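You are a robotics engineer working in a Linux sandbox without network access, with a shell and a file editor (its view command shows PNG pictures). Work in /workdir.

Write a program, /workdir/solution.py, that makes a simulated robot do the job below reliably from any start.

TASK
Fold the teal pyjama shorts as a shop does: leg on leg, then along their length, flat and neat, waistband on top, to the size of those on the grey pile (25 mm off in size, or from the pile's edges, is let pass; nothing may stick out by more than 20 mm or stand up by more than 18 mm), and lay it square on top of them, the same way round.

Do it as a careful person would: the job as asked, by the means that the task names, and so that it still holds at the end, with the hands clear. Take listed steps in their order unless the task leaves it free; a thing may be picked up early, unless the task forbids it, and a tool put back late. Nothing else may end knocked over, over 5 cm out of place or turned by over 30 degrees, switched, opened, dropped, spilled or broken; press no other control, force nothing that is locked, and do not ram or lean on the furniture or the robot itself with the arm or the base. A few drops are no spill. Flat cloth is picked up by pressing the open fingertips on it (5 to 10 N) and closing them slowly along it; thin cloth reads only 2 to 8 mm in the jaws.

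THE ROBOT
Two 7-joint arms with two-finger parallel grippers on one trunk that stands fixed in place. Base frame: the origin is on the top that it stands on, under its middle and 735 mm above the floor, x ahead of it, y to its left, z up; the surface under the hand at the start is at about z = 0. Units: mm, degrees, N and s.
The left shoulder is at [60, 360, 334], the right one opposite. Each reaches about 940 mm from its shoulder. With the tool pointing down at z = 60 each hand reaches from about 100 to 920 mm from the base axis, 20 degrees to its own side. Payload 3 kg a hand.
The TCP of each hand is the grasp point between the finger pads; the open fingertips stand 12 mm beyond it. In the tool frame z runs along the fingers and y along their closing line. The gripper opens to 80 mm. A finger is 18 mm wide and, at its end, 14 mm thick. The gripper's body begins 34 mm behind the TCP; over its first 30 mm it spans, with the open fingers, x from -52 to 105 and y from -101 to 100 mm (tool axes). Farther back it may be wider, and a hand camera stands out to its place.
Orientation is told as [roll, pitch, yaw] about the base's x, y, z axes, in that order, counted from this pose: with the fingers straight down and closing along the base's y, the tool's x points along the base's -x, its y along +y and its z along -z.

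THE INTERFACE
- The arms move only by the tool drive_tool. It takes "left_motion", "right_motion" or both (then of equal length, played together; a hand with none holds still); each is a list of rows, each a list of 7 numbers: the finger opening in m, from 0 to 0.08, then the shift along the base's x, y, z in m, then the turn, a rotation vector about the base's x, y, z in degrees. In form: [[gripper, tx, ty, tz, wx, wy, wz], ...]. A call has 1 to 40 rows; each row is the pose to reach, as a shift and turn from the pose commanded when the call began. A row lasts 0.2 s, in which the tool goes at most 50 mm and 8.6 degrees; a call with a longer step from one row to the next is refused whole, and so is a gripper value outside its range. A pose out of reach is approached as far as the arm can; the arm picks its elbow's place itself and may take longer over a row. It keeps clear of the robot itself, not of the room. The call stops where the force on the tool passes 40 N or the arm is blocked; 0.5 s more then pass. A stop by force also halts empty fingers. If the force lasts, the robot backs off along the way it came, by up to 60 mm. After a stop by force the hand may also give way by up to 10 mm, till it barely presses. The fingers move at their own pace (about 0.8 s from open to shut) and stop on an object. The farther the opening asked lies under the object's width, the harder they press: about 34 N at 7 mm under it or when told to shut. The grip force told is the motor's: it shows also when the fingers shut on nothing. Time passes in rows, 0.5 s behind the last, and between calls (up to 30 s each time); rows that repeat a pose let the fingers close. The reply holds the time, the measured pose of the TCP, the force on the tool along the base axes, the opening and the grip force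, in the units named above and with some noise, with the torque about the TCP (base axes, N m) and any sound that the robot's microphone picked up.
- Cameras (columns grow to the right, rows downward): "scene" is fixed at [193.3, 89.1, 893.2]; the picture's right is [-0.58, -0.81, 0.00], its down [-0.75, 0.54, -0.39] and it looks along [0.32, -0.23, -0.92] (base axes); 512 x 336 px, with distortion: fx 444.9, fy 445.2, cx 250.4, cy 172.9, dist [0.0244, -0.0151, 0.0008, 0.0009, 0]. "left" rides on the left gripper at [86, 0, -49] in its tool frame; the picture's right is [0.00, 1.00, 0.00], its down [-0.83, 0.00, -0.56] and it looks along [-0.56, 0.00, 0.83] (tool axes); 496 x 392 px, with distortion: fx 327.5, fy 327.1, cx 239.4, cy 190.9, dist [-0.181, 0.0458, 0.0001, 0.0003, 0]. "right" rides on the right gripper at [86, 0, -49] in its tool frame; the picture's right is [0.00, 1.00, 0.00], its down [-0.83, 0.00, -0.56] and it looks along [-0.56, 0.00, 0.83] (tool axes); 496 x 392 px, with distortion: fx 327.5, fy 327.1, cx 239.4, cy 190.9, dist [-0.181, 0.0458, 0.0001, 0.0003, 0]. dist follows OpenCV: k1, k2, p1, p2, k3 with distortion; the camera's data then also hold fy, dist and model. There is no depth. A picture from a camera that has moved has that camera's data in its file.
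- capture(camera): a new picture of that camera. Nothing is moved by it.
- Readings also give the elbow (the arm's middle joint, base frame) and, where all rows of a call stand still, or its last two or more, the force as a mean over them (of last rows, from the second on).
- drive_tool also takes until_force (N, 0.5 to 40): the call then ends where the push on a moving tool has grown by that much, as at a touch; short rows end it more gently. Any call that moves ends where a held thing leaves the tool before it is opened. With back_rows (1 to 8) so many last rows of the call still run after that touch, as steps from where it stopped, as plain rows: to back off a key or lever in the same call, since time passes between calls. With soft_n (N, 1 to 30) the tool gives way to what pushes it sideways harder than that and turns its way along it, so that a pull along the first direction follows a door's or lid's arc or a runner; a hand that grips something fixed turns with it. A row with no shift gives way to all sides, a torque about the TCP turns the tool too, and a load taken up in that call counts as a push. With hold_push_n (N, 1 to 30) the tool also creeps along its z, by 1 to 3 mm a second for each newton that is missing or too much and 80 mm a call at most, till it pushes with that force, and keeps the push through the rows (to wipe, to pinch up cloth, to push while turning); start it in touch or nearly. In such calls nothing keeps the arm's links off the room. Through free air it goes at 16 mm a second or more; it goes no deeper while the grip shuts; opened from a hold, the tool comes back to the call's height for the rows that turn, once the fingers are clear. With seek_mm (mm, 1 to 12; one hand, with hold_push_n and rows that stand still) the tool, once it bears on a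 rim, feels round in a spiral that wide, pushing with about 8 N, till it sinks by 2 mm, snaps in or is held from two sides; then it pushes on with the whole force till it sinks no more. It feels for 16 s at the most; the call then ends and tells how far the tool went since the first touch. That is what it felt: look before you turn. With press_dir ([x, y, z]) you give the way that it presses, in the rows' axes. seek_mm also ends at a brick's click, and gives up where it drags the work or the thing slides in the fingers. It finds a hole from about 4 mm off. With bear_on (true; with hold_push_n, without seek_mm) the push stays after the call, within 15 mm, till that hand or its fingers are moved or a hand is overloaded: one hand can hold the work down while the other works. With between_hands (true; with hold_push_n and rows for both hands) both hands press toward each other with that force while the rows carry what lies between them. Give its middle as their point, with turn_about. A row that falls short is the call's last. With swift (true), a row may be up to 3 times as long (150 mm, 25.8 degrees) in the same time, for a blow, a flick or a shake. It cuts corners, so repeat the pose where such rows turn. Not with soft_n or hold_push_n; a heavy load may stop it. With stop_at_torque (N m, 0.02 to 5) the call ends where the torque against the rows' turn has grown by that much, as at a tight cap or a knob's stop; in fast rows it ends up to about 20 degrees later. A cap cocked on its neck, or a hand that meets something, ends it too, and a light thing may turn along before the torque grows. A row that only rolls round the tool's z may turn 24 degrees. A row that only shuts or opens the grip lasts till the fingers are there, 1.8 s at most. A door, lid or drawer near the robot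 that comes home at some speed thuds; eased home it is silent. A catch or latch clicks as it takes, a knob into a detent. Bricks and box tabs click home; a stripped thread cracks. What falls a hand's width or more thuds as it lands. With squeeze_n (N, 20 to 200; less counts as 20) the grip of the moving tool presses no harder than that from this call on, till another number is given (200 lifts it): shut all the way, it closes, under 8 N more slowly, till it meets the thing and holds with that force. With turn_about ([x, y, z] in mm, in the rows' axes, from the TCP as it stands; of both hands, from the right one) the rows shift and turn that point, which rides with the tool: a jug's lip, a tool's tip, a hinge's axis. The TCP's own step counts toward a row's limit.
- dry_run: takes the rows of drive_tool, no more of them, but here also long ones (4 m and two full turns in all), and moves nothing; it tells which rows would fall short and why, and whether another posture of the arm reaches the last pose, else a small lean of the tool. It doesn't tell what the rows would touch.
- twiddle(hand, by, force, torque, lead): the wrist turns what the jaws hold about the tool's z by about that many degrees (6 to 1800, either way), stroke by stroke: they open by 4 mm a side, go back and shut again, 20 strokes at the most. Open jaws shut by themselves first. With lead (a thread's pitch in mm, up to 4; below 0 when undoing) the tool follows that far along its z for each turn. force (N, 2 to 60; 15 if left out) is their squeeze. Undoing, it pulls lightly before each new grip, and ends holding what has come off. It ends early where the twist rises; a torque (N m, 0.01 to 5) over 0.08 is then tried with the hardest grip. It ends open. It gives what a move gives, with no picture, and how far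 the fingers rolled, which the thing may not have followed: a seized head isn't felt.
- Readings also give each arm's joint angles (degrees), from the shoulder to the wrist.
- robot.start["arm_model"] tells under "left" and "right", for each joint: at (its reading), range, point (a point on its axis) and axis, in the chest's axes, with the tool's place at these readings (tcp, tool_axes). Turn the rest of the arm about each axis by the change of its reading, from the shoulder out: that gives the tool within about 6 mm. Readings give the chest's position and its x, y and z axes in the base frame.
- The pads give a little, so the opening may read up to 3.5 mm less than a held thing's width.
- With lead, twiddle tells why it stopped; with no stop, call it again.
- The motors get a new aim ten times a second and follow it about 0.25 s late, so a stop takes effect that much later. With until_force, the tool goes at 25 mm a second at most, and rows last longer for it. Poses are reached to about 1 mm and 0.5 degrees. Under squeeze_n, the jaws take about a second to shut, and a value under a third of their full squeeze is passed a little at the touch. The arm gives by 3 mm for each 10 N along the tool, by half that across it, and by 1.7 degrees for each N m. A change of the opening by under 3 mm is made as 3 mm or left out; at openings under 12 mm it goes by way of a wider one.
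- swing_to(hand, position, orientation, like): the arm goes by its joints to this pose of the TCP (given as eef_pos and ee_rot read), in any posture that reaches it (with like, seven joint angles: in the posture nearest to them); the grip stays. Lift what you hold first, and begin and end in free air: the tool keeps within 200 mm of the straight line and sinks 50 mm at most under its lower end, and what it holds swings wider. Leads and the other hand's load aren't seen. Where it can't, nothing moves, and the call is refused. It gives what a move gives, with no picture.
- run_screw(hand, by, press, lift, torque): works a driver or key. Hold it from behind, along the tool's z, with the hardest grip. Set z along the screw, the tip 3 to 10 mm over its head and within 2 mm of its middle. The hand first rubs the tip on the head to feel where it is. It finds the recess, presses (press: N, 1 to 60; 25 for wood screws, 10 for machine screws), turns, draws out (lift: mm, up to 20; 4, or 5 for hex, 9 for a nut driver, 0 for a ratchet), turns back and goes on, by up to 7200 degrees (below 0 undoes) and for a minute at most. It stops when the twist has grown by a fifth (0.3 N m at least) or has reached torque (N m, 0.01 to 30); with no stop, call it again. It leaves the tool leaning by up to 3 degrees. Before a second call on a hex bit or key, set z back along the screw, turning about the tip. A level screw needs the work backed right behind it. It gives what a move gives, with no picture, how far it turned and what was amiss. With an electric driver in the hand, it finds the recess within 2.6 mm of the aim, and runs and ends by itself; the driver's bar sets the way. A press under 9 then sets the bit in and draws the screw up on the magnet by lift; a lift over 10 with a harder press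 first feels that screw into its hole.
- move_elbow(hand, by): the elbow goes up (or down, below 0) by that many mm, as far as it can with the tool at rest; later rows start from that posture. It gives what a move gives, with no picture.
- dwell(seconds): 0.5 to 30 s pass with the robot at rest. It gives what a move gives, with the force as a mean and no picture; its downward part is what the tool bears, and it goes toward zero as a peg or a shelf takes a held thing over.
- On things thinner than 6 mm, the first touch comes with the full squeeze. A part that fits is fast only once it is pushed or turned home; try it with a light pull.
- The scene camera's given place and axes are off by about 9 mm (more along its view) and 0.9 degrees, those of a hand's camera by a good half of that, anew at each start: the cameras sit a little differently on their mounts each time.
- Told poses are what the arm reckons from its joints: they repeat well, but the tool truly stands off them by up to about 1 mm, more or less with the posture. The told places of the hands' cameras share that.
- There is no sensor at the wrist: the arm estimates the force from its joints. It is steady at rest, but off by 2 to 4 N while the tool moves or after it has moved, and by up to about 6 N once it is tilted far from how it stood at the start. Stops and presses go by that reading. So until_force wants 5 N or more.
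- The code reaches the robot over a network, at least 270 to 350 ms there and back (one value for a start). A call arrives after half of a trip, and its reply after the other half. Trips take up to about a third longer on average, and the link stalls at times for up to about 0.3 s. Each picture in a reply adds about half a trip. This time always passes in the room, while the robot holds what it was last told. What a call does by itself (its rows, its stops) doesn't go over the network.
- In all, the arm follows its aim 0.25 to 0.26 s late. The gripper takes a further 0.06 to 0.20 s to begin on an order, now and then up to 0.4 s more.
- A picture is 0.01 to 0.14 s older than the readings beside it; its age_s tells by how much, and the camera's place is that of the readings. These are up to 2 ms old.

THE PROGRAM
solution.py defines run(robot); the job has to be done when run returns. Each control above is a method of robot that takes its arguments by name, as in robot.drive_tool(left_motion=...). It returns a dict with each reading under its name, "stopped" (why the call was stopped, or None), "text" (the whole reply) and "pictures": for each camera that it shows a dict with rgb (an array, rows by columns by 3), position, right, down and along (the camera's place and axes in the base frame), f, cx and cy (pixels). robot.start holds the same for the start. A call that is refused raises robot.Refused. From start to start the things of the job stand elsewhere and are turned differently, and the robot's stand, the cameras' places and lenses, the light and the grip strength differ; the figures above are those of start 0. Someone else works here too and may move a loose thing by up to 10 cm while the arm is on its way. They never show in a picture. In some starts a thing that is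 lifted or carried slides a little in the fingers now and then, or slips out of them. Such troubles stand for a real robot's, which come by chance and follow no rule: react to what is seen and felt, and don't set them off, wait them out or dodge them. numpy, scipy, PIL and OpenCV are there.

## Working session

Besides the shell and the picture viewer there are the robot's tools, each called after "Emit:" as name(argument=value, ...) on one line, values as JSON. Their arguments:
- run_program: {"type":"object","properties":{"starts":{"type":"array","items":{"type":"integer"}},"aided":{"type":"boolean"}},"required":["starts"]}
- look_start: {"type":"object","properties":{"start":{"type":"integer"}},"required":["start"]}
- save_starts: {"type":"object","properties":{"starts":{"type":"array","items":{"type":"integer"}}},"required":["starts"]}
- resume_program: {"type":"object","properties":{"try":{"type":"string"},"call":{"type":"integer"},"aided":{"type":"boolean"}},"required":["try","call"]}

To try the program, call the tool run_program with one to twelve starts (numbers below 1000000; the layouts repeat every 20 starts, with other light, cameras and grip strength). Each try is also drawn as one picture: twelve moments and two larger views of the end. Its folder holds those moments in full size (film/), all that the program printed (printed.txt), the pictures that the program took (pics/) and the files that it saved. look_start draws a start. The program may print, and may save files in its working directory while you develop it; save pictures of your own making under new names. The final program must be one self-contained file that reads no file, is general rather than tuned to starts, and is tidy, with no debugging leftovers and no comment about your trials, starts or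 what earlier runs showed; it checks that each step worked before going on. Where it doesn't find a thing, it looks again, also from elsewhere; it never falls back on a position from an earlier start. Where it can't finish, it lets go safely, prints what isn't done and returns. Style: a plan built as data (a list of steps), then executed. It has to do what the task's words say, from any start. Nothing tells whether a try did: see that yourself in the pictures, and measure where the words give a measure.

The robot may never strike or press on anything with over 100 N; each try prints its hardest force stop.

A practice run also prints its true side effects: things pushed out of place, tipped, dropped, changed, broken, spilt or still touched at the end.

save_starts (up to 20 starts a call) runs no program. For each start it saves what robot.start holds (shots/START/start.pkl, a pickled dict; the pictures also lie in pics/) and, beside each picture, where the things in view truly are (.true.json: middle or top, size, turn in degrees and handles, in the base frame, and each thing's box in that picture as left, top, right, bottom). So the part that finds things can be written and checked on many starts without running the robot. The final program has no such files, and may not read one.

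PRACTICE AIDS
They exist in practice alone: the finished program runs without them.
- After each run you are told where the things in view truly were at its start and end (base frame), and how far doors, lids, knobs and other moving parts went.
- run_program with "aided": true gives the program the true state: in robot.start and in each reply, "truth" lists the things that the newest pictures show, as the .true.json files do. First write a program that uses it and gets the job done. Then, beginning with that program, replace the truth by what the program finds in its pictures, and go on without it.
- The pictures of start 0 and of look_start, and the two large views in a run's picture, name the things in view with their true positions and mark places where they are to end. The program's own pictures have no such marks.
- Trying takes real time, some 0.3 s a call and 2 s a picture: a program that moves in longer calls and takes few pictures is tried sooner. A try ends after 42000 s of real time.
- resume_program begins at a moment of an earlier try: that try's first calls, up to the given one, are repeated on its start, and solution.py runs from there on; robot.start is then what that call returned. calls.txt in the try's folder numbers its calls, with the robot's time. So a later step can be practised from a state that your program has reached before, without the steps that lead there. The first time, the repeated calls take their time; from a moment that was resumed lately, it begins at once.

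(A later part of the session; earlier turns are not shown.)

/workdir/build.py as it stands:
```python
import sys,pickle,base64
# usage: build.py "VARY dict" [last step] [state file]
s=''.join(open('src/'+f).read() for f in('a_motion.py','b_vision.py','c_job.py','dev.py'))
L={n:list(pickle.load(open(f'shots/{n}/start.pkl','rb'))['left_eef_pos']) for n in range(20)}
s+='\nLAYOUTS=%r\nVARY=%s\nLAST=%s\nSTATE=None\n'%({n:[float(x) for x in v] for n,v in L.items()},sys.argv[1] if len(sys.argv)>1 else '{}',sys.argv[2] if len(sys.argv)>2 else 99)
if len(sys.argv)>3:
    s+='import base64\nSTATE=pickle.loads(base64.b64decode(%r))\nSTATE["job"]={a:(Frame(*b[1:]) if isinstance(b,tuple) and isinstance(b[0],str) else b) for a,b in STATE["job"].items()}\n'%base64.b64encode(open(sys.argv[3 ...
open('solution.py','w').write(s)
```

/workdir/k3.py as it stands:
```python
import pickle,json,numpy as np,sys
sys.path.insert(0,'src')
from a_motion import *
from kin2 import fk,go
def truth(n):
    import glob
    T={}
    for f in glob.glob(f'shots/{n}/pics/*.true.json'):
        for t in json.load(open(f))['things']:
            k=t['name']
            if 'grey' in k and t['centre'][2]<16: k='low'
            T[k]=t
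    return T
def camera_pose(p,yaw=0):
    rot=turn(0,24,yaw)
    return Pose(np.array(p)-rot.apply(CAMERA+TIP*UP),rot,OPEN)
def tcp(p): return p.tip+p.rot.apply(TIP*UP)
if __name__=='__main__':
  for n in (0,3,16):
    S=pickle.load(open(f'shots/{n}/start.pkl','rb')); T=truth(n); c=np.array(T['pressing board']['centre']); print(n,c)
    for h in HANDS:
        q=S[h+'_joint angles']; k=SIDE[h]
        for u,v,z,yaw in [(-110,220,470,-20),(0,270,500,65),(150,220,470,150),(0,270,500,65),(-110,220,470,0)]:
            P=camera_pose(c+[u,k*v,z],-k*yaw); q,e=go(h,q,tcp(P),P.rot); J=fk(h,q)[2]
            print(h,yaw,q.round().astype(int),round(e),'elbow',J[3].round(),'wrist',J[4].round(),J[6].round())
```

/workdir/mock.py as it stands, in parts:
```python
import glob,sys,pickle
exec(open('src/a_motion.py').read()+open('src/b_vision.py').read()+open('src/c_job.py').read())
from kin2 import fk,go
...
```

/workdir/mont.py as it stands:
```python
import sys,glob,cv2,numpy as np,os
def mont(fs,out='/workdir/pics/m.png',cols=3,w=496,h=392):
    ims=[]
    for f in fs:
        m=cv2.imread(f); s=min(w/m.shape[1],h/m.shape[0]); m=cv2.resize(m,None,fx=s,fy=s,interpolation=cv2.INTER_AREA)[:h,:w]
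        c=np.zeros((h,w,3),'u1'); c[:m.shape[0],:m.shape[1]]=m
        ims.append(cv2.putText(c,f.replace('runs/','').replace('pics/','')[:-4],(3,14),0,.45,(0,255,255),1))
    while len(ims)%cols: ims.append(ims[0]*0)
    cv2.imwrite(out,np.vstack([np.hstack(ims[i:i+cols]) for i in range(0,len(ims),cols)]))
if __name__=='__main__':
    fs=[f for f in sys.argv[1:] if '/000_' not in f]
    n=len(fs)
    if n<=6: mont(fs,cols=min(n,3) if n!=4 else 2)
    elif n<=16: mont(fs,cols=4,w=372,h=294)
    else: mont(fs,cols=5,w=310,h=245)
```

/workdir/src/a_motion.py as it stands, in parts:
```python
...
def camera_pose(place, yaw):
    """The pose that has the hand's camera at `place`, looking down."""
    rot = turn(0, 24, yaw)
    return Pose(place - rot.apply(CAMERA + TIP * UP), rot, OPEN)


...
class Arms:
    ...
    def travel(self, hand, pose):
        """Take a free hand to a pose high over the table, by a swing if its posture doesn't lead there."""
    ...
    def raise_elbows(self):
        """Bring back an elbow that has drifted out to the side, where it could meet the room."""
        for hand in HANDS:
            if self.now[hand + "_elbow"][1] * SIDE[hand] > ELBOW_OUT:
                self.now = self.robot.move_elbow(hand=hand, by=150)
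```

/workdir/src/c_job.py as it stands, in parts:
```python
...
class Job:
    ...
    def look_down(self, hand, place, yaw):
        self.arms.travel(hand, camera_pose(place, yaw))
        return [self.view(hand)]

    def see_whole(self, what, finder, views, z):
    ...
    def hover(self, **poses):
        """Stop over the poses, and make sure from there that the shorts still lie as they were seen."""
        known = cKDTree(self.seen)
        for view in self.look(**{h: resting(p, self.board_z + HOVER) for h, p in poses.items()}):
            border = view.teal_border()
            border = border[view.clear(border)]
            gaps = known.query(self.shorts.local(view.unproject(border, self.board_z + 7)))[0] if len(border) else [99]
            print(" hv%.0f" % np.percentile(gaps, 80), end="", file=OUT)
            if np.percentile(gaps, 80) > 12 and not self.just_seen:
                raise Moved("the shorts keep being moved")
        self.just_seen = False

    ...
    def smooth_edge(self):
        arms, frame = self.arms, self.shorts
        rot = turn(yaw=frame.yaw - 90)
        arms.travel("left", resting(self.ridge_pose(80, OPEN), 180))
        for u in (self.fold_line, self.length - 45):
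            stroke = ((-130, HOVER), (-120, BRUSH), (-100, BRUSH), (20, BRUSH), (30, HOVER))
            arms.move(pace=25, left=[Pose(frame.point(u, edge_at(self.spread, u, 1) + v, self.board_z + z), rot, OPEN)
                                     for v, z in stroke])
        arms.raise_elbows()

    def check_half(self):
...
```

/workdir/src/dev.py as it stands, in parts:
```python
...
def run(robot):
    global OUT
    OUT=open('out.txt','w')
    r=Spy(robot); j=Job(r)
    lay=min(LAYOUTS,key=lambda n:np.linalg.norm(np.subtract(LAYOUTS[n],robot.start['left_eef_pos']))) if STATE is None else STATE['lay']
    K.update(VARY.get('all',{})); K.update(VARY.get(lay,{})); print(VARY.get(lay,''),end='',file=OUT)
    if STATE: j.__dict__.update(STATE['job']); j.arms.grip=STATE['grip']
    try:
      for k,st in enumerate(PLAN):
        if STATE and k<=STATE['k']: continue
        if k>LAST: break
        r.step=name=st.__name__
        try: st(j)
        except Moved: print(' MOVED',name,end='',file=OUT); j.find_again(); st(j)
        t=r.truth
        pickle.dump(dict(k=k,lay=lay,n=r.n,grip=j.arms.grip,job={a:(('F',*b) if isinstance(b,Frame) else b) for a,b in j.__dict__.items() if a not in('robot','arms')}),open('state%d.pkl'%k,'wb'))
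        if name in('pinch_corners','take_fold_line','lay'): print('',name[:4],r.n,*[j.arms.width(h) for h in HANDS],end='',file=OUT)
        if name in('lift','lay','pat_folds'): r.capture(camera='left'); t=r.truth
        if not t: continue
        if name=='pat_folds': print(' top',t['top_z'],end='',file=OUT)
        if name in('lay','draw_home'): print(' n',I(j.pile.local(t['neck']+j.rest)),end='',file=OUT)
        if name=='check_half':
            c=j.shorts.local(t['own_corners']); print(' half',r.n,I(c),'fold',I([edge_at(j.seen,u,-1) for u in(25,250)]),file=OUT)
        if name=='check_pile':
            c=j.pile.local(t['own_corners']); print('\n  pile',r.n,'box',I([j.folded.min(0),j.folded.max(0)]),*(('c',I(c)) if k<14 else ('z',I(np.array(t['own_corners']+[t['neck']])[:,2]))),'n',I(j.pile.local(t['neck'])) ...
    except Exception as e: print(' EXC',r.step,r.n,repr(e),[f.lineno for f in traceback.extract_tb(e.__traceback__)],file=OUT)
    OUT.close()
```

```bash
cd /workdir && time python3 mock.py "range(20)" ; cat mock.txt; cat kin2.py; ls runs 2>/dev/null | tail -3; ls
```

```text
find_shorts     | l err 0 ey 363 lim j4 38 j6 55 | r err 0 ey 391 lim j4 24 j6 48
find_pile       | l err 0 ey 380 lim j4 46 j6 58
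feel_pile       | l err 0 ey 397 lim j4 17 j6 10
raise_ridge     | l err 0 ey 389 lim j4 17 j6 8 | r err 0 ey 385 lim j4 40 j6 50
pinch_corners   | l err 0 ey 333 lim j4 19 j6 24 | r err 0 ey 367 lim j4 45 j6 23
fold_legs       | l err 85 ey 425 lim j4 0 j6 -9 | r err 0 ey 355 lim j2 19 j6 -2
smooth_edge     | l err 0 ey 459 lim j1 0 j6 8
check_half      | l err 0 ey 441 lim j1 18 j6 34 | r err 0 ey 387 lim j4 46 j6 66
find_pile       | l err 0 ey 565 lim j3 14 j6 76
take_fold_line  | l err 0 ey 589 lim j1 0 j6 13 | r err 0 ey 384 lim j4 27 j6 4
lift            | l err 0 ey 599 lim j1 11 j6 17 | r err 0 ey 387 lim j4 27 j6 17
lay             | l err 0 ey 678 lim j3 0 j6 51 | r err 0 ey 387 lim j2 21 j6 15
draw_home       | l err 6 ey 654 lim j3 0 j6 73 | r err 0 ey 356 lim j2 23 j6 15
check_pile      | l err 0 ey 613 lim j3 10 j6 98
pat_folds       | l err 0 ey 663 lim j1 0 j6 5
pat_seams       | l err 0 ey 673 lim j3 0 j6 4
check_pile      | l err 0 ey 613 lim j4 3 j6 23

 0 sym0.0 size [278. 315.] hv0 w 5 hv0 hv0 -30 -32 size [278. 315.] hv0 hv0 under 0.0 D 72 -26
 1 sym0.0 size [278. 315.] hv0 w 5 hv0 hv0 -30 -32 size [278. 315.] hv0 hv0 under 0.0 D 0 -26
 2 sym0.0 size [278. 315.] hv0 w 5 hv0 hv0 -30 -32 size [278. 315.] hv0 hv0 under 0.0 D 88 -26
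 3 sym0.0 size [278. 315.] hv0 w 5 hv0 hv0 0 -20 size [278. 315.] hv0 hv0 under 0.0 D 64 -26
 4 sym0.0 size [278. 315.] hv0 w 5 hv0 hv0 -30 -32 size [278. 315.] hv0 hv0 under 0.0 D 56 -26
 5 sym0.0 size [278.00000001 315.        ] hv0 w 5 hv0 hv0 -30 -32 size [278.00000001 315.        ] hv0 hv0 under 0.0 D 88 -26
 6 sym0.0 size [278. 315.] hv0 w 5 hv0 hv0 -30 -32 size [278. 315.] hv0 hv0 under 0.0 D 64 -26
 7 sym0.0 size [278.00000006 315.00000002] hv0 w 5 hv0 hv0 0 -20 size [278.00000006 315.00000002] hv0 hv0 under 0.0 D 48 -26
 8 sym0.0 size [278. 315.] hv0 w 5 hv0 hv0 -30 -32 size [278. 315.] hv0 hv0 under 0.0 D 24 -26
 9 sym0.0 size [278. 315.] hv0 w 5 hv0 hv0 -30 -32 size [278. 315.] hv0 hv0 under 0.0 D 88 -26
 10 sym0.0 size [278. 315.] hv0 w 5 hv0 hv0 -30 -32 size [278. 315.] hv0 hv0 under 0.0 D 96 -26
 11 sym0.0 size [278. 315.] hv0 w 5 hv0 hv0 -30 -32 size [278. 315.] hv0 hv0 under 0.0 D 56 -26
 12 sym0.0 size [278. 315.] hv0 w 5 hv0 hv0 -30 -32 size [278. 315.] hv0 hv0 under 0.0 D 80 -26
 13 sym0.0 size [278. 315.] hv0 w 5 hv0 hv0 -30 -32 size [278. 315.] hv0 hv0 under 0.0 D 8 -26
 14 sym0.0 size [278. 315.] hv0 w 5 hv0 hv0 -30 -32 size [278. 315.] hv0 hv0 under 0.0 D 96 -26
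 15 sym0.0 size [278.00000001 315.        ] hv0 w 5 hv0 hv0 0 -20 size [278.00000001 315.        ] hv0 hv0 under 0.0 D 64 -26
 16 sym0.0 size [278. 315.] hv0 w 5 hv0 hv0 -30 -32 size [278. 315.] hv0 hv0 under 0.0 D 0 -26
 17 sym0.0 size [278. 315.] hv0 w 5 hv0 hv0 -30 -32 size [278. 315.] hv0 hv0 under 0.0 D 80 -26
 18 sym0.0 size [278. 315.] hv0 w 5 hv0 hv0 -30 -32 size [278. 315.] hv0 hv0 under 0.0 D 32 -26
 19 sym0.0 size [278. 315.] hv0 w 5 hv0 hv0 -30 -32 size [278. 315.] hv0 hv0 under 0.0 D 0 -26 skip 32import pickle,numpy as np
from scipy.spatial.transform import Rotation as R
from base import rpy,lean,at
S=pickle.load(open('/workdir/shots/0/start.pkl','rb'))
def rod(a,t):
    K=np.array([[0,-a[2],a[1]],[a[2],0,-a[0]],[-a[1],a[0],0]]); return np.eye(3)+np.sin(t)*K+(1-np.cos(t))*K@K
def fk(side,q):
    m=S['arm_model'][side]; Rm=np.eye(3); t=np.array([0,0,334.]); P=[];A=[]
    for a,p,ax,qq in zip(m['at'],m['point'],m['axis'],q):
        p=np.array(p); ax=np.array(ax)/np.linalg.norm(ax); P.append(Rm@p+t); A.append(Rm@ax)
        r=rod(ax,np.radians(qq-a)); t=t+Rm@(p-r@p); Rm=Rm@r
    return Rm@m['tcp']+t,Rm,np.array(P),np.array(A)
def step(side,q,p,r):
    rg=np.array(S['arm_model'][side]['range']); q=np.array(q,float)
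    for i in range(40):
        T,Rm,P,A=fk(side,q); e=np.r_[(p-T)/1000,0.3*R.from_matrix(r.as_matrix()@Rm.T).as_rotvec()]
        if np.linalg.norm(e)<2e-4: break
        J=np.c_[np.cross(A,T-P)/1000,0.3*A].T
        d=J.T@np.linalg.solve(J@J.T+4e-4*np.eye(6),e); q=np.clip(q+np.degrees(d),rg[:,0],rg[:,1])
    return q,np.linalg.norm(e)*1000
def go(side,q,p,r,track=None):
    T,Rm,_,_=fk(side,q); r0=R.from_matrix(Rm); w=(r*r0.inv()).as_rotvec(); p=np.array(p,float)
    n=int(max(np.linalg.norm(p-T)/45,np.linalg.norm(w)/0.14))+1; em=0
    for t in np.arange(1,n+1)/n:
        q,e=step(side,q,T+(p-T)*t,R.from_rotvec(w*t)*r0); em=max(e,em)
        if track is not None: track.append(q)
    return q,em
if __name__=='__main__':
    q=S['left_joint angles']; I=rpy(0,0,0)
    for p,r in [([430,450,450],rpy(0,25,0)),([300,0,200],I),([245,-243,50],I),([246,-245,23],I)]:
        q,e=go('left',q,p,r); print(q.round(1),fk('left',q)[2][3].round())
    q=S['right_joint angles']
    for p,r in [([400,-150,520],rpy(0,30,0)),([660,-372,150],I),([662,-372,21],I)]:
        q,e=go('right',q,p,r); print(q.round(1),fk('right',q)[2][3].round())
    q=S['right_joint angles']; t=rpy(35,0,0)
    for p,r in [([650,-370,21],I),([655,-70,280],I),([662,208,35],lean([1,.5],20)),([450,50,430],rpy(0,22,0)),([492,-84,150],I),([492,-27,25],rpy(14,0,0)),([493,-30,120],t),([432,-63,330],t),([318,-99,319],t),([620,-107,38],t),([500,0,350],rpy(0,22,0)),([620,-340,40],rpy(0,-20,90))]:
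        q,e=go('right',q,p,r); print(p,q.round(1),fk('right',q)[2][3].round())
031_start16
031_start3
031_start8
base.py
both.sh
build.py
crop.py
drag.py
e1.py
e10.py
e2.py
e3.py
e4.py
e5.py
e6.py
e7.py
e8.py
e9.py
k3.py
kin.py
kin2.py
last.sh
lg.sh
lib0.py
mock.py
mock.txt
mont.py
outs.sh
pics
runs
sel.py
shots
solution.py
src
start0
top.py
v1.py
v2.py
real	0m37.015s
user	0m36.749s
sys	0m0.131s
```

```bash
cd /workdir && cat outs.sh lg.sh; cat > elb.py <<'E'
import sys,glob,re
for d in sorted(glob.glob('runs/%s_*'%sys.argv[1])):
    f=glob.glob(d+'/**/log.txt',recursive=True)[0]; M={}; order=[]
    for l in open(f):
        e=re.findall(r' e (-?\d+)',l)
        if len(e)==2:
            s=l.split()[1]
            if not order or order[-1][0]!=s: order.append([s,0,0])
            order[-1][1]=max(order[-1][1],int(e[0])); order[-1][2]=max(order[-1][2],-int(e[1]))
    print(d[5:],' '.join('%s:%d/%d'%(s[:6],a,b) for s,a,b in order if max(a,b)>400))
E
python3 elb.py 031
```

```text
cd /workdir; date; p=$(ls -d runs/* | tail -1 | cut -d_ -f1); for d in $(ls -dv ${p}_*); do echo "${d#*start} $(cat $d/out.txt)"; done
if [ -n "$1" ]; then for d in $(ls -dv ${p}_*); do ls $d/pics/*$1.png | tail -${2:-1} | head -${3:-1}; done | xargs python3 mont.py; fi
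# usage: lg.sh rundir pattern [hand l|r]
grep -v -e dry -e ' cap ' $1/log.txt | grep -E "$2" | sed 's/ [a-z_]* drive_tool//; s/stopped in row \([0-9]*\)[^|]*/STOP\1 /' | awk -F'|' -v h=$3 '{print $1 (h!="r"?$2:"") (h!="l"?$3:"")}'
031_start0 find_p:439/359 lay:418/224 draw_h:404/338
031_start1 fold_l:505/343 smooth:485/347
031_start10 find_p:505/352 lift:426/328 lay:575/235 draw_h:576/329 check_:432/329
031_start16 fold_l:490/358 smooth:491/356
031_start3 lay:409/213 draw_h:441/339
031_start8 fold_l:495/347 smooth:484/354 draw_h:401/350
```

```bash
cd /workdir && python3 - <<'E'
s=open('src/c_job.py').read()
s=s.replace("""        self.arms.travel(hand, camera_pose(place, yaw))
        return""","""        self.arms.travel(hand, camera_pose(place, yaw))
        self.arms.raise_elbows()
        return""")
s=s.replace("""                                     for v, z in stroke])
        arms.raise_elbows()
""","""                                     for v, z in stroke])
""")
open('src/c_job.py','w').write(s)
E
python3 mock.py "[0]" | tail -2; python3 build.py "{}"
```

```text
pat_seams       | l err 0 ey 593 lim j4 13 j6 15
check_pile      | l err 0 ey 448 lim j4 15 j6 27
```

Emit:
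run_program(starts=[22,24,25,26,27,29,31,32,34,35,37,39], aided=true)

```text
start 22: the program ran to its end; ended at 72 s after 36 calls; force stops 1, the hardest at 40 N; side effects: pyjama shorts is still touched; picture: runs/032_start22/film.png
truly, at the start (base frame, mm): teal pyjama shorts middle [444.0, -61.0, 10.0], its own corners (two of the hem, then the upper outer ends) [[706.0, -359.0, 13.0], [656.0, 274.0, 13.0], [188.0, 118.0, 14.0], [219.0, -274.0, 18.0]], the middle of its top edge [203.0, -80.0, 9.0], 100% lying open; pressing board middle [442.0, -61.0, 4.0], turned 94.0 degrees; folded grey shorts middle [494.0, 517.0, 24.0], turned 98.0 degrees; folded grey shorts middle [501.0, 514.0, 8.0], turned 95.0 degrees
truly, at the end (base frame, mm): teal pyjama shorts middle [443.0, -58.0, 10.0], its own corners (two of the hem, then the upper outer ends) [[688.0, -339.0, 32.0], [626.0, 278.0, 18.0], [196.0, 123.0, 12.0], [222.0, -247.0, 22.0]], the middle of its top edge [206.0, -76.0, 9.0], 97% lying open; pressing board middle [442.0, -61.0, 4.0], turned 94.0 degrees

start 24: the program ran to its end; ended at 83 s after 37 calls; force stops 1, the hardest at 51 N; side effects: pyjama shorts is still touched; picture: runs/032_start24/film.png
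truly, at the start (base frame, mm): teal pyjama shorts middle [428.0, -50.0, 10.0], its own corners (two of the hem, then the upper outer ends) [[658.0, -372.0, 13.0], [673.0, 262.0, 13.0], [191.0, 154.0, 14.0], [182.0, -239.0, 18.0]], the middle of its top edge [186.0, -44.0, 9.0], 100% lying open; pressing board middle [426.0, -50.0, 4.0], turned 89.0 degrees; folded grey shorts middle [517.0, 492.0, 24.0], turned 89.0 degrees; folded grey shorts middle [526.0, 491.0, 8.0], turned 86.0 degrees
truly, at the end (base frame, mm): teal pyjama shorts middle [428.0, -48.0, 10.0], its own corners (two of the hem, then the upper outer ends) [[640.0, -356.0, 28.0], [657.0, 262.0, 20.0], [198.0, 158.0, 12.0], [186.0, -223.0, 18.0]], the middle of its top edge [188.0, -42.0, 9.0], 99% lying open; pressing board middle [426.0, -50.0, 4.0], turned 89.0 degrees

start 25: the program ran to its end; ended at 77 s after 36 calls; force stops 0; side effects: pyjama shorts is still touched; picture: runs/032_start25/film.png
truly, at the start (base frame, mm): teal pyjama shorts middle [468.0, -31.0, 10.0], its own corners (two of the hem, then the upper outer ends) [[708.0, -347.0, 13.0], [704.0, 287.0, 13.0], [226.0, 166.0, 14.0], [228.0, -227.0, 18.0]], the middle of its top edge [226.0, -32.0, 9.0], 100% lying open; pressing board middle [466.0, -31.0, 4.0], turned 90.0 degrees; folded grey shorts middle [514.0, 519.0, 24.0], turned 94.0 degrees; folded grey shorts middle [521.0, 519.0, 8.0], turned 92.0 degrees
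truly, at the end (base frame, mm): teal pyjama shorts middle [466.0, -29.0, 10.0], its own corners (two of the hem, then the upper outer ends) [[692.0, -335.0, 10.0], [671.0, 295.0, 17.0], [230.0, 168.0, 12.0], [231.0, -203.0, 21.0]], the middle of its top edge [227.0, -31.0, 9.0], 97% lying open; pressing board middle [466.0, -31.0, 4.0], turned 90.0 degrees

start 26: the program ran to its end; ended at 72 s after 36 calls; force stops 0; side effects: pyjama shorts is still touched; picture: runs/032_start26/film.png
truly, at the start (base frame, mm): teal pyjama shorts middle [462.0, -20.0, 10.0], its own corners (two of the hem, then the upper outer ends) [[700.0, -337.0, 13.0], [700.0, 297.0, 13.0], [220.0, 178.0, 14.0], [221.0, -215.0, 18.0]], the middle of its top edge [220.0, -20.0, 9.0], 100% lying open; pressing board middle [460.0, -20.0, 4.0], turned 90.0 degrees
truly, at the end (base frame, mm): teal pyjama shorts middle [462.0, -18.0, 10.0], its own corners (two of the hem, then the upper outer ends) [[684.0, -315.0, 32.0], [683.0, 297.0, 21.0], [228.0, 182.0, 11.0], [223.0, -191.0, 21.0]], the middle of its top edge [222.0, -18.0, 9.0], 98% lying open; pressing board middle [460.0, -20.0, 4.0], turned 90.0 degrees

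start 27: the program ran to its end; ended at 74 s after 38 calls; force stops 1, the hardest at 49 N; side effects: pyjama shorts is still touched; picture: runs/032_start27/film.png
truly, at the start (base frame, mm): teal pyjama shorts middle [422.0, -32.0, 10.0], its own corners (two of the hem, then the upper outer ends) [[659.0, -350.0, 13.0], [662.0, 285.0, 13.0], [182.0, 168.0, 14.0], [181.0, -226.0, 18.0]], the middle of its top edge [181.0, -31.0, 9.0], 100% lying open; folded grey shorts middle [493.0, 493.0, 24.0], turned 91.0 degrees; folded grey shorts middle [501.0, 496.0, 8.0], turned 89.0 degrees
truly, at the end (base frame, mm): teal pyjama shorts middle [423.0, -30.0, 10.0], its own corners (two of the hem, then the upper outer ends) [[652.0, -336.0, 12.0], [645.0, 285.0, 18.0], [189.0, 171.0, 12.0], [185.0, -200.0, 21.0]], the middle of its top edge [183.0, -28.0, 9.0], 98% lying open; pressing board middle [421.0, -32.0, 4.0], turned 90.0 degrees

start 29: the program ran to its end; ended at 76 s after 36 calls; force stops 0; side effects: pyjama shorts is still touched; picture: runs/032_start29/film.png
truly, at the start (base frame, mm): teal pyjama shorts middle [437.0, -50.0, 10.0], its own corners (two of the hem, then the upper outer ends) [[679.0, -364.0, 13.0], [671.0, 270.0, 13.0], [193.0, 146.0, 14.0], [199.0, -248.0, 18.0]], the middle of its top edge [195.0, -53.0, 9.0], 100% lying open; pressing board middle [435.0, -50.0, 4.0], turned 91.0 degrees; folded grey shorts middle [502.0, 503.0, 24.0], turned 98.0 degrees; folded grey shorts middle [508.0, 500.0, 8.0], turned 96.0 degrees
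truly, at the end (base frame, mm): teal pyjama shorts middle [439.0, -46.0, 10.0], its own corners (two of the hem, then the upper outer ends) [[663.0, -342.0, 33.0], [641.0, 276.0, 19.0], [211.0, 155.0, 11.0], [202.0, -229.0, 18.0]], the middle of its top edge [203.0, -45.0, 9.0], 97% lying open; pressing board middle [435.0, -50.0, 4.0], turned 91.0 degrees

start 31: the program ran to its end; ended at 73 s after 35 calls; force stops 0; side effects: pyjama shorts is still touched; picture: runs/032_start31/film.png
truly, at the start (base frame, mm): teal pyjama shorts middle [463.0, -47.0, 10.0], its own corners (two of the hem, then the upper outer ends) [[711.0, -357.0, 13.0], [691.0, 277.0, 13.0], [215.0, 144.0, 14.0], [228.0, -250.0, 18.0]], the middle of its top edge [221.0, -55.0, 9.0], 100% lying open; folded grey shorts middle [517.0, 510.0, 24.0], turned 87.0 degrees; folded grey shorts middle [525.0, 507.0, 8.0], turned 84.0 degrees; pressing board middle [461.0, -47.0, 4.0], turned 92.0 degrees
truly, at the end (base frame, mm): teal pyjama shorts middle [466.0, -42.0, 10.0], its own corners (two of the hem, then the upper outer ends) [[696.0, -340.0, 29.0], [673.0, 279.0, 18.0], [234.0, 155.0, 11.0], [234.0, -232.0, 20.0]], the middle of its top edge [229.0, -45.0, 9.0], 96% lying open; pressing board middle [461.0, -47.0, 4.0], turned 92.0 degrees

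start 32: the program ran to its end; ended at 71 s after 35 calls; force stops 1, the hardest at 40 N; side effects: pyjama shorts is still touched; picture: runs/032_start32/film.png
truly, at the start (base frame, mm): teal pyjama shorts middle [452.0, -59.0, 10.0], its own corners (two of the hem, then the upper outer ends) [[688.0, -378.0, 13.0], [692.0, 256.0, 13.0], [212.0, 141.0, 14.0], [210.0, -252.0, 18.0]], the middle of its top edge [210.0, -58.0, 9.0], 100% lying open; pressing board middle [450.0, -59.0, 4.0], turned 90.0 degrees; folded grey shorts middle [509.0, 495.0, 24.0], turned 97.0 degrees; folded grey shorts middle [515.0, 493.0, 8.0], turned 95.0 degrees
truly, at the end (base frame, mm): teal pyjama shorts middle [454.0, -54.0, 10.0], its own corners (two of the hem, then the upper outer ends) [[680.0, -365.0, 10.0], [662.0, 263.0, 18.0], [233.0, 151.0, 11.0], [214.0, -226.0, 19.0]], the middle of its top edge [219.0, -48.0, 9.0], 96% lying open; pressing board middle [450.0, -59.0, 4.0], turned 90.0 degrees

start 34: the program ran to its end; ended at 76 s after 35 calls; force stops 0; side effects: pyjama shorts is still touched; picture: runs/032_start34/film.png
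truly, at the start (base frame, mm): teal pyjama shorts middle [443.0, -54.0, 10.0], its own corners (two of the hem, then the upper outer ends) [[661.0, -386.0, 13.0], [700.0, 248.0, 13.0], [214.0, 159.0, 14.0], [190.0, -234.0, 18.0]], the middle of its top edge [201.0, -39.0, 9.0], 100% lying open; pressing board middle [441.0, -54.0, 4.0], turned 86.0 degrees; folded grey shorts middle [532.0, 526.0, 24.0], turned 92.0 degrees; folded grey shorts middle [540.0, 527.0, 8.0], turned 90.0 degrees
truly, at the end (base frame, mm): teal pyjama shorts middle [446.0, -50.0, 10.0], its own corners (two of the hem, then the upper outer ends) [[651.0, -370.0, 19.0], [681.0, 252.0, 17.0], [232.0, 167.0, 11.0], [196.0, -217.0, 18.0]], the middle of its top edge [209.0, -31.0, 9.0], 98% lying open; pressing board middle [441.0, -54.0, 4.0], turned 86.0 degrees

start 35: the program ran to its end; ended at 76 s after 36 calls; force stops 0; side effects: pyjama shorts is still touched; picture: runs/032_start35/film.png
truly, at the start (base frame, mm): teal pyjama shorts middle [424.0, -37.0, 10.0], its own corners (two of the hem, then the upper outer ends) [[662.0, -354.0, 13.0], [662.0, 280.0, 13.0], [182.0, 161.0, 14.0], [183.0, -232.0, 18.0]], the middle of its top edge [182.0, -37.0, 9.0], 100% lying open; pressing board middle [422.0, -37.0, 4.0], turned 90.0 degrees; folded grey shorts middle [483.0, 513.0, 24.0], turned 94.0 degrees; folded grey shorts middle [490.0, 513.0, 8.0], turned 92.0 degrees
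truly, at the end (base frame, mm): teal pyjama shorts middle [425.0, -35.0, 10.0], its own corners (two of the hem, then the upper outer ends) [[646.0, -335.0, 31.0], [645.0, 281.0, 20.0], [191.0, 165.0, 11.0], [186.0, -210.0, 21.0]], the middle of its top edge [185.0, -35.0, 9.0], 98% lying open; pressing board middle [422.0, -37.0, 4.0], turned 90.0 degrees

start 37: the program ran to its end; ended at 72 s after 36 calls; force stops 0; side effects: pyjama shorts is still touched; picture: runs/032_start37/film.png
truly, at the start (base frame, mm): teal pyjama shorts middle [453.0, -67.0, 10.0], its own corners (two of the hem, then the upper outer ends) [[672.0, -398.0, 13.0], [708.0, 236.0, 13.0], [223.0, 145.0, 14.0], [201.0, -248.0, 18.0]], the middle of its top edge [211.0, -54.0, 9.0], 100% lying open; pressing board middle [451.0, -67.0, 4.0], turned 87.0 degrees; folded grey shorts middle [490.0, 498.0, 24.0], turned 100.0 degrees; folded grey shorts middle [496.0, 494.0, 8.0], turned 97.0 degrees
truly, at the end (base frame, mm): teal pyjama shorts middle [457.0, -63.0, 10.0], its own corners (two of the hem, then the upper outer ends) [[661.0, -375.0, 30.0], [691.0, 239.0, 17.0], [244.0, 153.0, 10.0], [206.0, -229.0, 19.0]], the middle of its top edge [220.0, -45.0, 9.0], 96% lying open; pressing board middle [451.0, -67.0, 4.0], turned 87.0 degrees

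start 39: the program ran to its end; ended at 71 s after 35 calls; force stops 0; side effects: pyjama shorts is still touched; picture: runs/032_start39/film.png
truly, at the start (base frame, mm): teal pyjama shorts middle [446.0, -43.0, 10.0], its own corners (two of the hem, then the upper outer ends) [[691.0, -355.0, 13.0], [677.0, 279.0, 13.0], [201.0, 150.0, 14.0], [210.0, -243.0, 18.0]], the middle of its top edge [205.0, -48.0, 9.0], 100% lying open; pressing board middle [444.0, -43.0, 4.0], turned 91.0 degrees; folded grey shorts middle [465.0, 494.0, 24.0], turned 84.0 degrees; folded grey shorts middle [472.0, 488.0, 8.0], turned 82.0 degrees
truly, at the end (base frame, mm): teal pyjama shorts middle [448.0, -39.0, 10.0], its own corners (two of the hem, then the upper outer ends) [[674.0, -336.0, 32.0], [644.0, 286.0, 18.0], [219.0, 159.0, 11.0], [214.0, -226.0, 18.0]], the middle of its top edge [212.0, -40.0, 9.0], 97% lying open; pressing board middle [444.0, -43.0, 4.0], turned 91.0 degrees
```

```bash
cd /workdir && bash outs.sh; python3 elb.py 032
```

```text
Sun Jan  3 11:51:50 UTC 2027
22  sym0.6 size 277,313 hv5 w 3.5 hv5 hv3 EXC pinch_corners 36 PicklingError("Can't pickle <class '<run_path>.Bite'>: import of module '<run_path>' failed") [761]
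24  sym0.6 size 277,310 hv4  STOP 22 raise_ridge 11 (left hand): the force on the tool w 2.3 hv4 hv3 EXC pinch_corners 37 PicklingError("Can't pickle <class '<run_path>.Bite'>: import of module '<run_path>' failed") [761]
25  sym0.5 size 277,314 hv4 w 3.2 hv5 hv2 EXC pinch_corners 36 PicklingError("Can't pickle <class '<run_path>.Bite'>: import of module '<run_path>' failed") [761]
26  sym0.5 size 276,313 hv2 w 2.0 hv4 hv4 EXC pinch_corners 36 PicklingError("Can't pickle <class '<run_path>.Bite'>: import of module '<run_path>' failed") [761]
27  sym0.6 size 276,309 hv3  STOP 22 raise_ridge 13 (left hand): the force on the tool w 2.1 hv4 hv5 EXC pinch_corners 38 PicklingError("Can't pickle <class '<run_path>.Bite'>: import of module '<run_path>' failed") [761]
29  sym0.7 size 278,313 hv2 w 4.7 hv7 hv4 EXC pinch_corners 36 PicklingError("Can't pickle <class '<run_path>.Bite'>: import of module '<run_path>' failed") [761]
31  sym0.6 size 277,311 hv5 w 3.1 hv10 hv5 EXC pinch_corners 35 PicklingError("Can't pickle <class '<run_path>.Bite'>: import of module '<run_path>' failed") [761]
32  sym0.6 size 277,311 hv4 w 4.0 hv5 hv2 EXC pinch_corners 35 PicklingError("Can't pickle <class '<run_path>.Bite'>: import of module '<run_path>' failed") [761]
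34  sym0.6 size 276,314 hv2 w 3.4 hv9 hv5 EXC pinch_corners 35 PicklingError("Can't pickle <class '<run_path>.Bite'>: import of module '<run_path>' failed") [761]
35  sym0.5 size 277,311 hv5 w 2.0 hv6 hv1 EXC pinch_corners 36 PicklingError("Can't pickle <class '<run_path>.Bite'>: import of module '<run_path>' failed") [761]
37  sym0.6 size 277,313 hv3 w 2.8 hv11 hv2 EXC pinch_corners 36 PicklingError("Can't pickle <class '<run_path>.Bite'>: import of module '<run_path>' failed") [761]
39  sym0.7 size 278,311 hv1 w 3.5 hv7 hv4 EXC pinch_corners 35 PicklingError("Can't pickle <class '<run_path>.Bite'>: import of module '<run_path>' failed") [761]
032_start22 
032_start24 
032_start25 
032_start26 
032_start27 
032_start29 
032_start31 
032_start32 
032_start34 
032_start35 
032_start37 
032_start39 
```

```bash
cd /workdir && python3 - <<'E'
s=open('src/dev.py').read()
s=s.replace("if a not in('robot','arms')","if a not in('robot','arms','corners')")
open('src/dev.py','w').write(s)
s=open('src/c_job.py').read()
s=s.replace("np.percentile(gaps, 80) > 12","np.percentile(gaps, 80) > 15")
open('src/c_job.py','w').write(s)
E
python3 build.py "{}"
```

```text
(no output)
```

Emit:
run_program(starts=[22,25,27,29,31,32,37,39], aided=true)

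```text
start 22: the program ran to its end; ended at 270 s after 157 calls; force stops 1, the hardest at 69 N; side effects: none; picture: runs/033_start22/film.png
truly, at the start (base frame, mm): teal pyjama shorts middle [444.0, -61.0, 10.0], its own corners (two of the hem, then the upper outer ends) [[706.0, -359.0, 13.0], [656.0, 274.0, 13.0], [188.0, 118.0, 14.0], [219.0, -274.0, 18.0]], the middle of its top edge [203.0, -80.0, 9.0], 100% lying open; pressing board middle [442.0, -61.0, 4.0], turned 94.0 degrees; folded grey shorts middle [494.0, 517.0, 24.0], turned 98.0 degrees; folded grey shorts middle [501.0, 514.0, 8.0], turned 95.0 degrees
truly, at the end (base frame, mm): teal pyjama shorts middle [513.0, 501.0, 40.0], its own corners (two of the hem, then the upper outer ends) [[436.0, 649.0, 34.0], [415.0, 656.0, 43.0], [348.0, 509.0, 34.0], [358.0, 533.0, 49.0]], the middle of its top edge [392.0, 343.0, 49.0], 33% lying open; pressing board middle [442.0, -61.0, 4.0], turned 94.0 degrees

start 25: the program ran to its end; ended at 265 s after 150 calls; force stops 1, the hardest at 40 N; side effects: none; picture: runs/033_start25/film.png
truly, at the start (base frame, mm): teal pyjama shorts middle [468.0, -31.0, 10.0], its own corners (two of the hem, then the upper outer ends) [[708.0, -347.0, 13.0], [704.0, 287.0, 13.0], [226.0, 166.0, 14.0], [228.0, -227.0, 18.0]], the middle of its top edge [226.0, -32.0, 9.0], 100% lying open; pressing board middle [466.0, -31.0, 4.0], turned 90.0 degrees; folded grey shorts middle [514.0, 519.0, 24.0], turned 94.0 degrees; folded grey shorts middle [521.0, 519.0, 8.0], turned 92.0 degrees
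truly, at the end (base frame, mm): teal pyjama shorts middle [531.0, 504.0, 41.0], its own corners (two of the hem, then the upper outer ends) [[467.0, 661.0, 34.0], [464.0, 678.0, 50.0], [376.0, 525.0, 33.0], [378.0, 548.0, 42.0]], the middle of its top edge [405.0, 353.0, 47.0], 31% lying open; pressing board middle [466.0, -31.0, 4.0], turned 90.0 degrees

start 27: the program ran to its end; ended at 254 s after 143 calls; force stops 2, the hardest at 53 N; side effects: none; picture: runs/033_start27/film.png
truly, at the start (base frame, mm): teal pyjama shorts middle [422.0, -32.0, 10.0], its own corners (two of the hem, then the upper outer ends) [[659.0, -350.0, 13.0], [662.0, 285.0, 13.0], [182.0, 168.0, 14.0], [181.0, -226.0, 18.0]], the middle of its top edge [181.0, -31.0, 9.0], 100% lying open; folded grey shorts middle [493.0, 493.0, 24.0], turned 91.0 degrees; folded grey shorts middle [501.0, 496.0, 8.0], turned 89.0 degrees
truly, at the end (base frame, mm): teal pyjama shorts middle [503.0, 482.0, 41.0], its own corners (two of the hem, then the upper outer ends) [[450.0, 633.0, 43.0], [413.0, 636.0, 35.0], [342.0, 516.0, 32.0], [358.0, 550.0, 36.0]], the middle of its top edge [360.0, 356.0, 49.0], 31% lying open; pressing board middle [421.0, -32.0, 4.0], turned 90.0 degrees

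start 29: the program ran to its end; ended at 264 s after 146 calls; force stops 0; side effects: none; picture: runs/033_start29/film.png
truly, at the start (base frame, mm): teal pyjama shorts middle [437.0, -50.0, 10.0], its own corners (two of the hem, then the upper outer ends) [[679.0, -364.0, 13.0], [671.0, 270.0, 13.0], [193.0, 146.0, 14.0], [199.0, -248.0, 18.0]], the middle of its top edge [195.0, -53.0, 9.0], 100% lying open; pressing board middle [435.0, -50.0, 4.0], turned 91.0 degrees; folded grey shorts middle [502.0, 503.0, 24.0], turned 98.0 degrees; folded grey shorts middle [508.0, 500.0, 8.0], turned 96.0 degrees
truly, at the end (base frame, mm): teal pyjama shorts middle [522.0, 485.0, 41.0], its own corners (two of the hem, then the upper outer ends) [[444.0, 624.0, 34.0], [440.0, 650.0, 33.0], [358.0, 500.0, 34.0], [365.0, 509.0, 46.0]], the middle of its top edge [406.0, 317.0, 48.0], 32% lying open; pressing board middle [435.0, -50.0, 4.0], turned 91.0 degrees

start 31: the program ran to its end; ended at 245 s after 144 calls; force stops 1, the hardest at 40 N; side effects: none; picture: runs/033_start31/film.png
truly, at the start (base frame, mm): teal pyjama shorts middle [463.0, -47.0, 10.0], its own corners (two of the hem, then the upper outer ends) [[711.0, -357.0, 13.0], [691.0, 277.0, 13.0], [215.0, 144.0, 14.0], [228.0, -250.0, 18.0]], the middle of its top edge [221.0, -55.0, 9.0], 100% lying open; folded grey shorts middle [517.0, 510.0, 24.0], turned 87.0 degrees; folded grey shorts middle [525.0, 507.0, 8.0], turned 84.0 degrees; pressing board middle [461.0, -47.0, 4.0], turned 92.0 degrees
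truly, at the end (base frame, mm): teal pyjama shorts middle [528.0, 494.0, 41.0], its own corners (two of the hem, then the upper outer ends) [[486.0, 680.0, 37.0], [453.0, 658.0, 39.0], [382.0, 532.0, 33.0], [390.0, 566.0, 39.0]], the middle of its top edge [383.0, 370.0, 47.0], 31% lying open; pressing board middle [461.0, -47.0, 4.0], turned 92.0 degrees

start 32: the program ran to its end; ended at 272 s after 147 calls; force stops 0; side effects: none; picture: runs/033_start32/film.png
truly, at the start (base frame, mm): teal pyjama shorts middle [452.0, -59.0, 10.0], its own corners (two of the hem, then the upper outer ends) [[688.0, -378.0, 13.0], [692.0, 256.0, 13.0], [212.0, 141.0, 14.0], [210.0, -252.0, 18.0]], the middle of its top edge [210.0, -58.0, 9.0], 100% lying open; pressing board middle [450.0, -59.0, 4.0], turned 90.0 degrees; folded grey shorts middle [509.0, 495.0, 24.0], turned 97.0 degrees; folded grey shorts middle [515.0, 493.0, 8.0], turned 95.0 degrees
truly, at the end (base frame, mm): teal pyjama shorts middle [528.0, 479.0, 41.0], its own corners (two of the hem, then the upper outer ends) [[449.0, 621.0, 34.0], [446.0, 658.0, 31.0], [376.0, 504.0, 34.0], [374.0, 509.0, 49.0]], the middle of its top edge [410.0, 317.0, 42.0], 31% lying open; pressing board middle [450.0, -59.0, 4.0], turned 90.0 degrees

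start 37: the program ran to its end; ended at 255 s after 147 calls; force stops 0; side effects: none; picture: runs/033_start37/film.png
truly, at the start (base frame, mm): teal pyjama shorts middle [453.0, -67.0, 10.0], its own corners (two of the hem, then the upper outer ends) [[672.0, -398.0, 13.0], [708.0, 236.0, 13.0], [223.0, 145.0, 14.0], [201.0, -248.0, 18.0]], the middle of its top edge [211.0, -54.0, 9.0], 100% lying open; pressing board middle [451.0, -67.0, 4.0], turned 87.0 degrees; folded grey shorts middle [490.0, 498.0, 24.0], turned 100.0 degrees; folded grey shorts middle [496.0, 494.0, 8.0], turned 97.0 degrees
truly, at the end (base frame, mm): teal pyjama shorts middle [514.0, 484.0, 41.0], its own corners (two of the hem, then the upper outer ends) [[422.0, 631.0, 34.0], [420.0, 648.0, 37.0], [358.0, 511.0, 34.0], [359.0, 513.0, 54.0]], the middle of its top edge [393.0, 321.0, 43.0], 31% lying open; pressing board middle [451.0, -67.0, 4.0], turned 87.0 degrees

start 39: the program ran to its end; ended at 266 s after 136 calls; force stops 0; side effects: none; picture: runs/033_start39/film.png
truly, at the start (base frame, mm): teal pyjama shorts middle [446.0, -43.0, 10.0], its own corners (two of the hem, then the upper outer ends) [[691.0, -355.0, 13.0], [677.0, 279.0, 13.0], [201.0, 150.0, 14.0], [210.0, -243.0, 18.0]], the middle of its top edge [205.0, -48.0, 9.0], 100% lying open; pressing board middle [444.0, -43.0, 4.0], turned 91.0 degrees; folded grey shorts middle [465.0, 494.0, 24.0], turned 84.0 degrees; folded grey shorts middle [472.0, 488.0, 8.0], turned 82.0 degrees
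truly, at the end (base frame, mm): teal pyjama shorts middle [484.0, 475.0, 40.0], its own corners (two of the hem, then the upper outer ends) [[454.0, 649.0, 33.0], [434.0, 647.0, 40.0], [317.0, 528.0, 33.0], [332.0, 545.0, 48.0]], the middle of its top edge [317.0, 349.0, 47.0], 33% lying open; pressing board middle [444.0, -43.0, 4.0], turned 91.0 degrees
```

```bash
cd /workdir && bash outs.sh; python3 elb.py 033
```

```text
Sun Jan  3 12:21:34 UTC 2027
22  sym0.5 size 278,313 hv5  STOP 22 raise_ridge 4 (left hand): the force on the tool  w 2.9 hv5 hv4 pinc 39 8.0 2.2 -10 -32 half 61 468,335 445,329 8,204 -1,206 fold 17,24
 size 276,312 hv6 hv2 under 0.8 take 76 6.7 3.8 D 88 -26 lay 95 6.7 3.8 n 35,-4 n 33,-4
  pile 107 box -6,-3 276,313 c 96,297 74,304 -10,171 4,192 n 12,4 top 69.0 top 58.0
  pile 157 box -7,-6 280,313 z 34,43,34,49,49 n 13,1 top 53.0
25  sym0.5 size 276,314 hv4 w 2.8 hv5 hv2 pinc 36 8.5 2.3 -30 -32 half 54 467,322 442,326 4,201 -1,205 fold 16,20
 size 276,312 hv7 hv3  STOP 64 take_fold_line 14 (right hand): the force on the too under 1.0 take 70 7.4 3.7 D 88 -26 lay 88 7.1 3.7 n 42,-4 n 42,-4
  pile 100 box 0,-4 277,321 c 100,303 95,319 -1,173 0,194 n 19,0 top 74.0 top 61.0
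  pile 150 box 1,-6 278,321 z 34,50,33,42,47 n 19,-1 top 60.0
27  sym0.6 size 276,311 hv2  STOP 22 raise_ridge 8 (left hand): the force on the tool   STOP 23 raise_ridge 12 (left hand): the force on the tool w 7.6 hv5 hv4 pinc 36 8.1 3.0 -20 -32 half 56 475,303 463,320 -0,201 -0,212 fold 20,19
 size 275,309 hv10 hv1 under 0.2 take 70 4.8 6.8 D 40 -26 lay 82 4.6 6.3 n 3,21 n 3,21
  pile 93 box -12,10 275,307 c 97,296 59,301 -14,184 2,217 n -3,27 top 71.0 top 71.0
  pile 143 box -11,8 277,309 z 43,35,32,36,49 n 2,23 top 65.0
29  sym0.7 size 278,312 hv2 w 3.8 hv4 hv3 pinc 35 8.6 4.6 -30 -32 half 53 472,305 447,326 4,201 -0,192 fold 6,11
 size 277,312 hv2 hv3 under 0.9 take 67 7.3 4.2 D 80 -26 lay 85 7.2 4.1 n 48,-17 n 48,-17
  pile 96 box -4,-9 278,313 c 95,287 91,310 -5,176 3,185 n 16,-8 top 78.0 top 65.0
  pile 146 box -4,-11 283,316 z 34,33,34,46,48 n 18,-12 top 65.0
31  sym0.6 size 277,311 hv5 w 2.9 hv9 hv4 pinc 35 2.4 2.2 -30 -32 half 53 456,346 462,321 20,210 9,215 fold 23,28
 size 277,311 hv3 hv3  STOP 63 take_fold_line 13 (right hand): the force on the too under 1.0 take 69 7.2 6.2 D 48 -26 lay 82 7.0 6.5 n 20,13 n 20,13
  pile 94 box -0,2 277,323 c 90,324 64,303 2,173 5,207 n 14,13 top 68.0 top 67.0
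  pile 144 box 1,-0 278,326 z 37,39,33,39,47 n 15,11 top 65.0
32  sym0.6 size 277,312 hv4 w 3.6 hv4 hv1 pinc 36 8.3 3.6 -30 -32 half 54 469,316 436,332 17,206 1,194 fold 9,15
 size 276,310 hv8 hv2 under 1.0 take 69 7.6 4.3 D 80 -26 lay 86 7.2 4.3 n 43,-6 n 42,-6
  pile 97 box 1,-2 279,321 c 90,291 90,326 5,184 -1,187 n 19,-3 top 86.0 top 61.0
  pile 147 box 3,-4 280,322 z 34,31,34,49,42 n 18,-6 top 61.0
37  sym0.6 size 277,313 hv3 w 3.6 hv8 hv2 pinc 36 2.4 6.4 -30 -32 half 54 473,317 442,330 18,208 5,194 fold 10,16
 size 277,312 hv11 hv2 under 0.9 take 70 9.0 5.0 D 72 -26 lay 86 8.4 5.0 n 39,1 n 39,1
  pile 97 box 5,7 283,317 c 91,299 92,318 10,195 11,194 n 13,7 top 72.0 top 64.0
  pile 147 box 7,3 284,316 z 34,37,34,54,43 n 14,2 top 64.0
39  sym0.6 size 278,312 hv2 w 4.0 hv3 hv4 pinc 35 8.4 2.4 -30 -32 half 53 478,312 448,325 6,201 1,196 fold 7,16
 size 277,311 hv4 hv2 under 0.7 take 69 6.2 5.3 D 0 -26 lay 76 5.3 5.3 n 7,2 n 6,2
  pile 87 box -12,-3 286,310 c 109,311 89,307 -12,176 -0,195 n 6,2 top 72.0 skip 31 top 62.0
  pile 136 box -12,-6 291,312 z 33,40,33,48,47 n 8,-2 top 62.0
033_start22 find_p:581/366 lift:526/342 lay:634/210 draw_h:634/338 check_:486/338 pat_fo:572/338 pat_se:615/338
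033_start25 find_p:457/352 lift:426/318 lay:568/197 draw_h:568/322 check_:444/322 pat_fo:565/322 pat_se:608/322
033_start27 draw_h:406/337
033_start29 find_p:425/365 lift:431/341 draw_h:432/340 pat_se:402/340
033_start31 find_p:442/355 lift:424/324 lay:554/166 draw_h:554/328 check_:438/328 pat_fo:553/328 pat_se:607/328
033_start32 find_p:471/370 lay:407/216 draw_h:414/340
033_start37 find_p:448/373 lay:415/222
033_start39 find_p:455/363 lift:416/334 lay:444/149 pat_se:447/331
```

```bash
cd /workdir && cat top.py both.sh; python3 top.py check_pile -1
```

```text
# usage: top.py step idx [half] -> rectified views of the last batch
import sys,glob,os,pickle,json
exec(open('src/a_motion.py').read()+open('src/b_vision.py').read())
def load(f):
    d=json.load(open(f[:-4]+'.json')); d=d.get('camera',d) if isinstance(d.get('camera'),dict) else d
    d['rgb']=cv2.imread(f)[...,::-1]; return d
p=os.environ.get('B') or sorted(glob.glob('runs/*'))[-1].split('/')[1].split('_')[0]
ims=[]; half=sys.argv[1].startswith('check_half'); sc=float(os.environ.get('Z',0.72 if half else 0.95))
for d in sorted(glob.glob(f'runs/{p}_*'),key=lambda d:int(d.split('start')[1])):
    n=d.split('start')[1]
    if os.environ.get('S') and n not in os.environ['S'].split(','): continue
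    caps=[l.split()[1] for l in open(d+'/log.txt') if ' cap ' in l]
    pics=[f for f in sorted(glob.glob(d+'/pics/*.png')) if '/000_' not in f]
    c=[f for f,s in zip(pics,caps) if s.startswith(sys.argv[1]) and 'left' in f]
    if not c: continue
    J=pickle.load(open(max(glob.glob(d+'/state*.pkl'),key=lambda f:int(f.split('state')[1][:-4])),'rb'))['job']
    F=Frame(*J['shorts' if half else 'pile'][1:]); v=View(load(c[int(sys.argv[2])]),J['mounts']['left'])
    u1,v1,z=(510,345,14) if half else (315,350,44)
    U,V=np.meshgrid(np.arange(u1,-38,-1/sc),np.arange(v1,-38,-1/sc),indexing='ij')
    xy=F.origin+U[...,None]*F.way(1,0)[:2]+V[...,None]*F.way(0,1)[:2]
    m=cv2.remap(cv2.imread(c[int(sys.argv[2])]),v.project(xy,z).astype('f4'),None,cv2.INTER_CUBIC)
    m=np.clip(m*1.45,0,255).astype('u1')
    if not half: cv2.rectangle(m,(int((v1-314)*sc),int((u1-277)*sc)),(int((v1+3)*sc),int((u1+1)*sc)),(0,0,255),1)
    ims.append(cv2.putText(m,n,(4,16),0,.55,(0,255,255),2))
cols=min(len(ims),1500//ims[0].shape[1])
cols=-(-len(ims)//-(-len(ims)//cols))
while len(ims)%cols: ims.append(ims[0]*0)
cv2.imwrite('pics/m.png',np.vstack([np.hstack(ims[i:i+cols]) for i in range(0,len(ims),cols)]))
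cd /workdir; Z=0.63 python3 top.py check_pile -1; cp pics/m.png pics/m1.png; Z=0.64 python3 top.py check_half 0; python3 -c "
import cv2,numpy as np
a,b=cv2.imread('pics/m.png'),cv2.imread('pics/m1.png'); w=max(a.shape[1],b.shape[1])
cv2.imwrite('pics/m.png',np.vstack([np.pad(x,((0,0),(0,w-x.shape[1]),(0,0))) for x in(a,b)]))"
```

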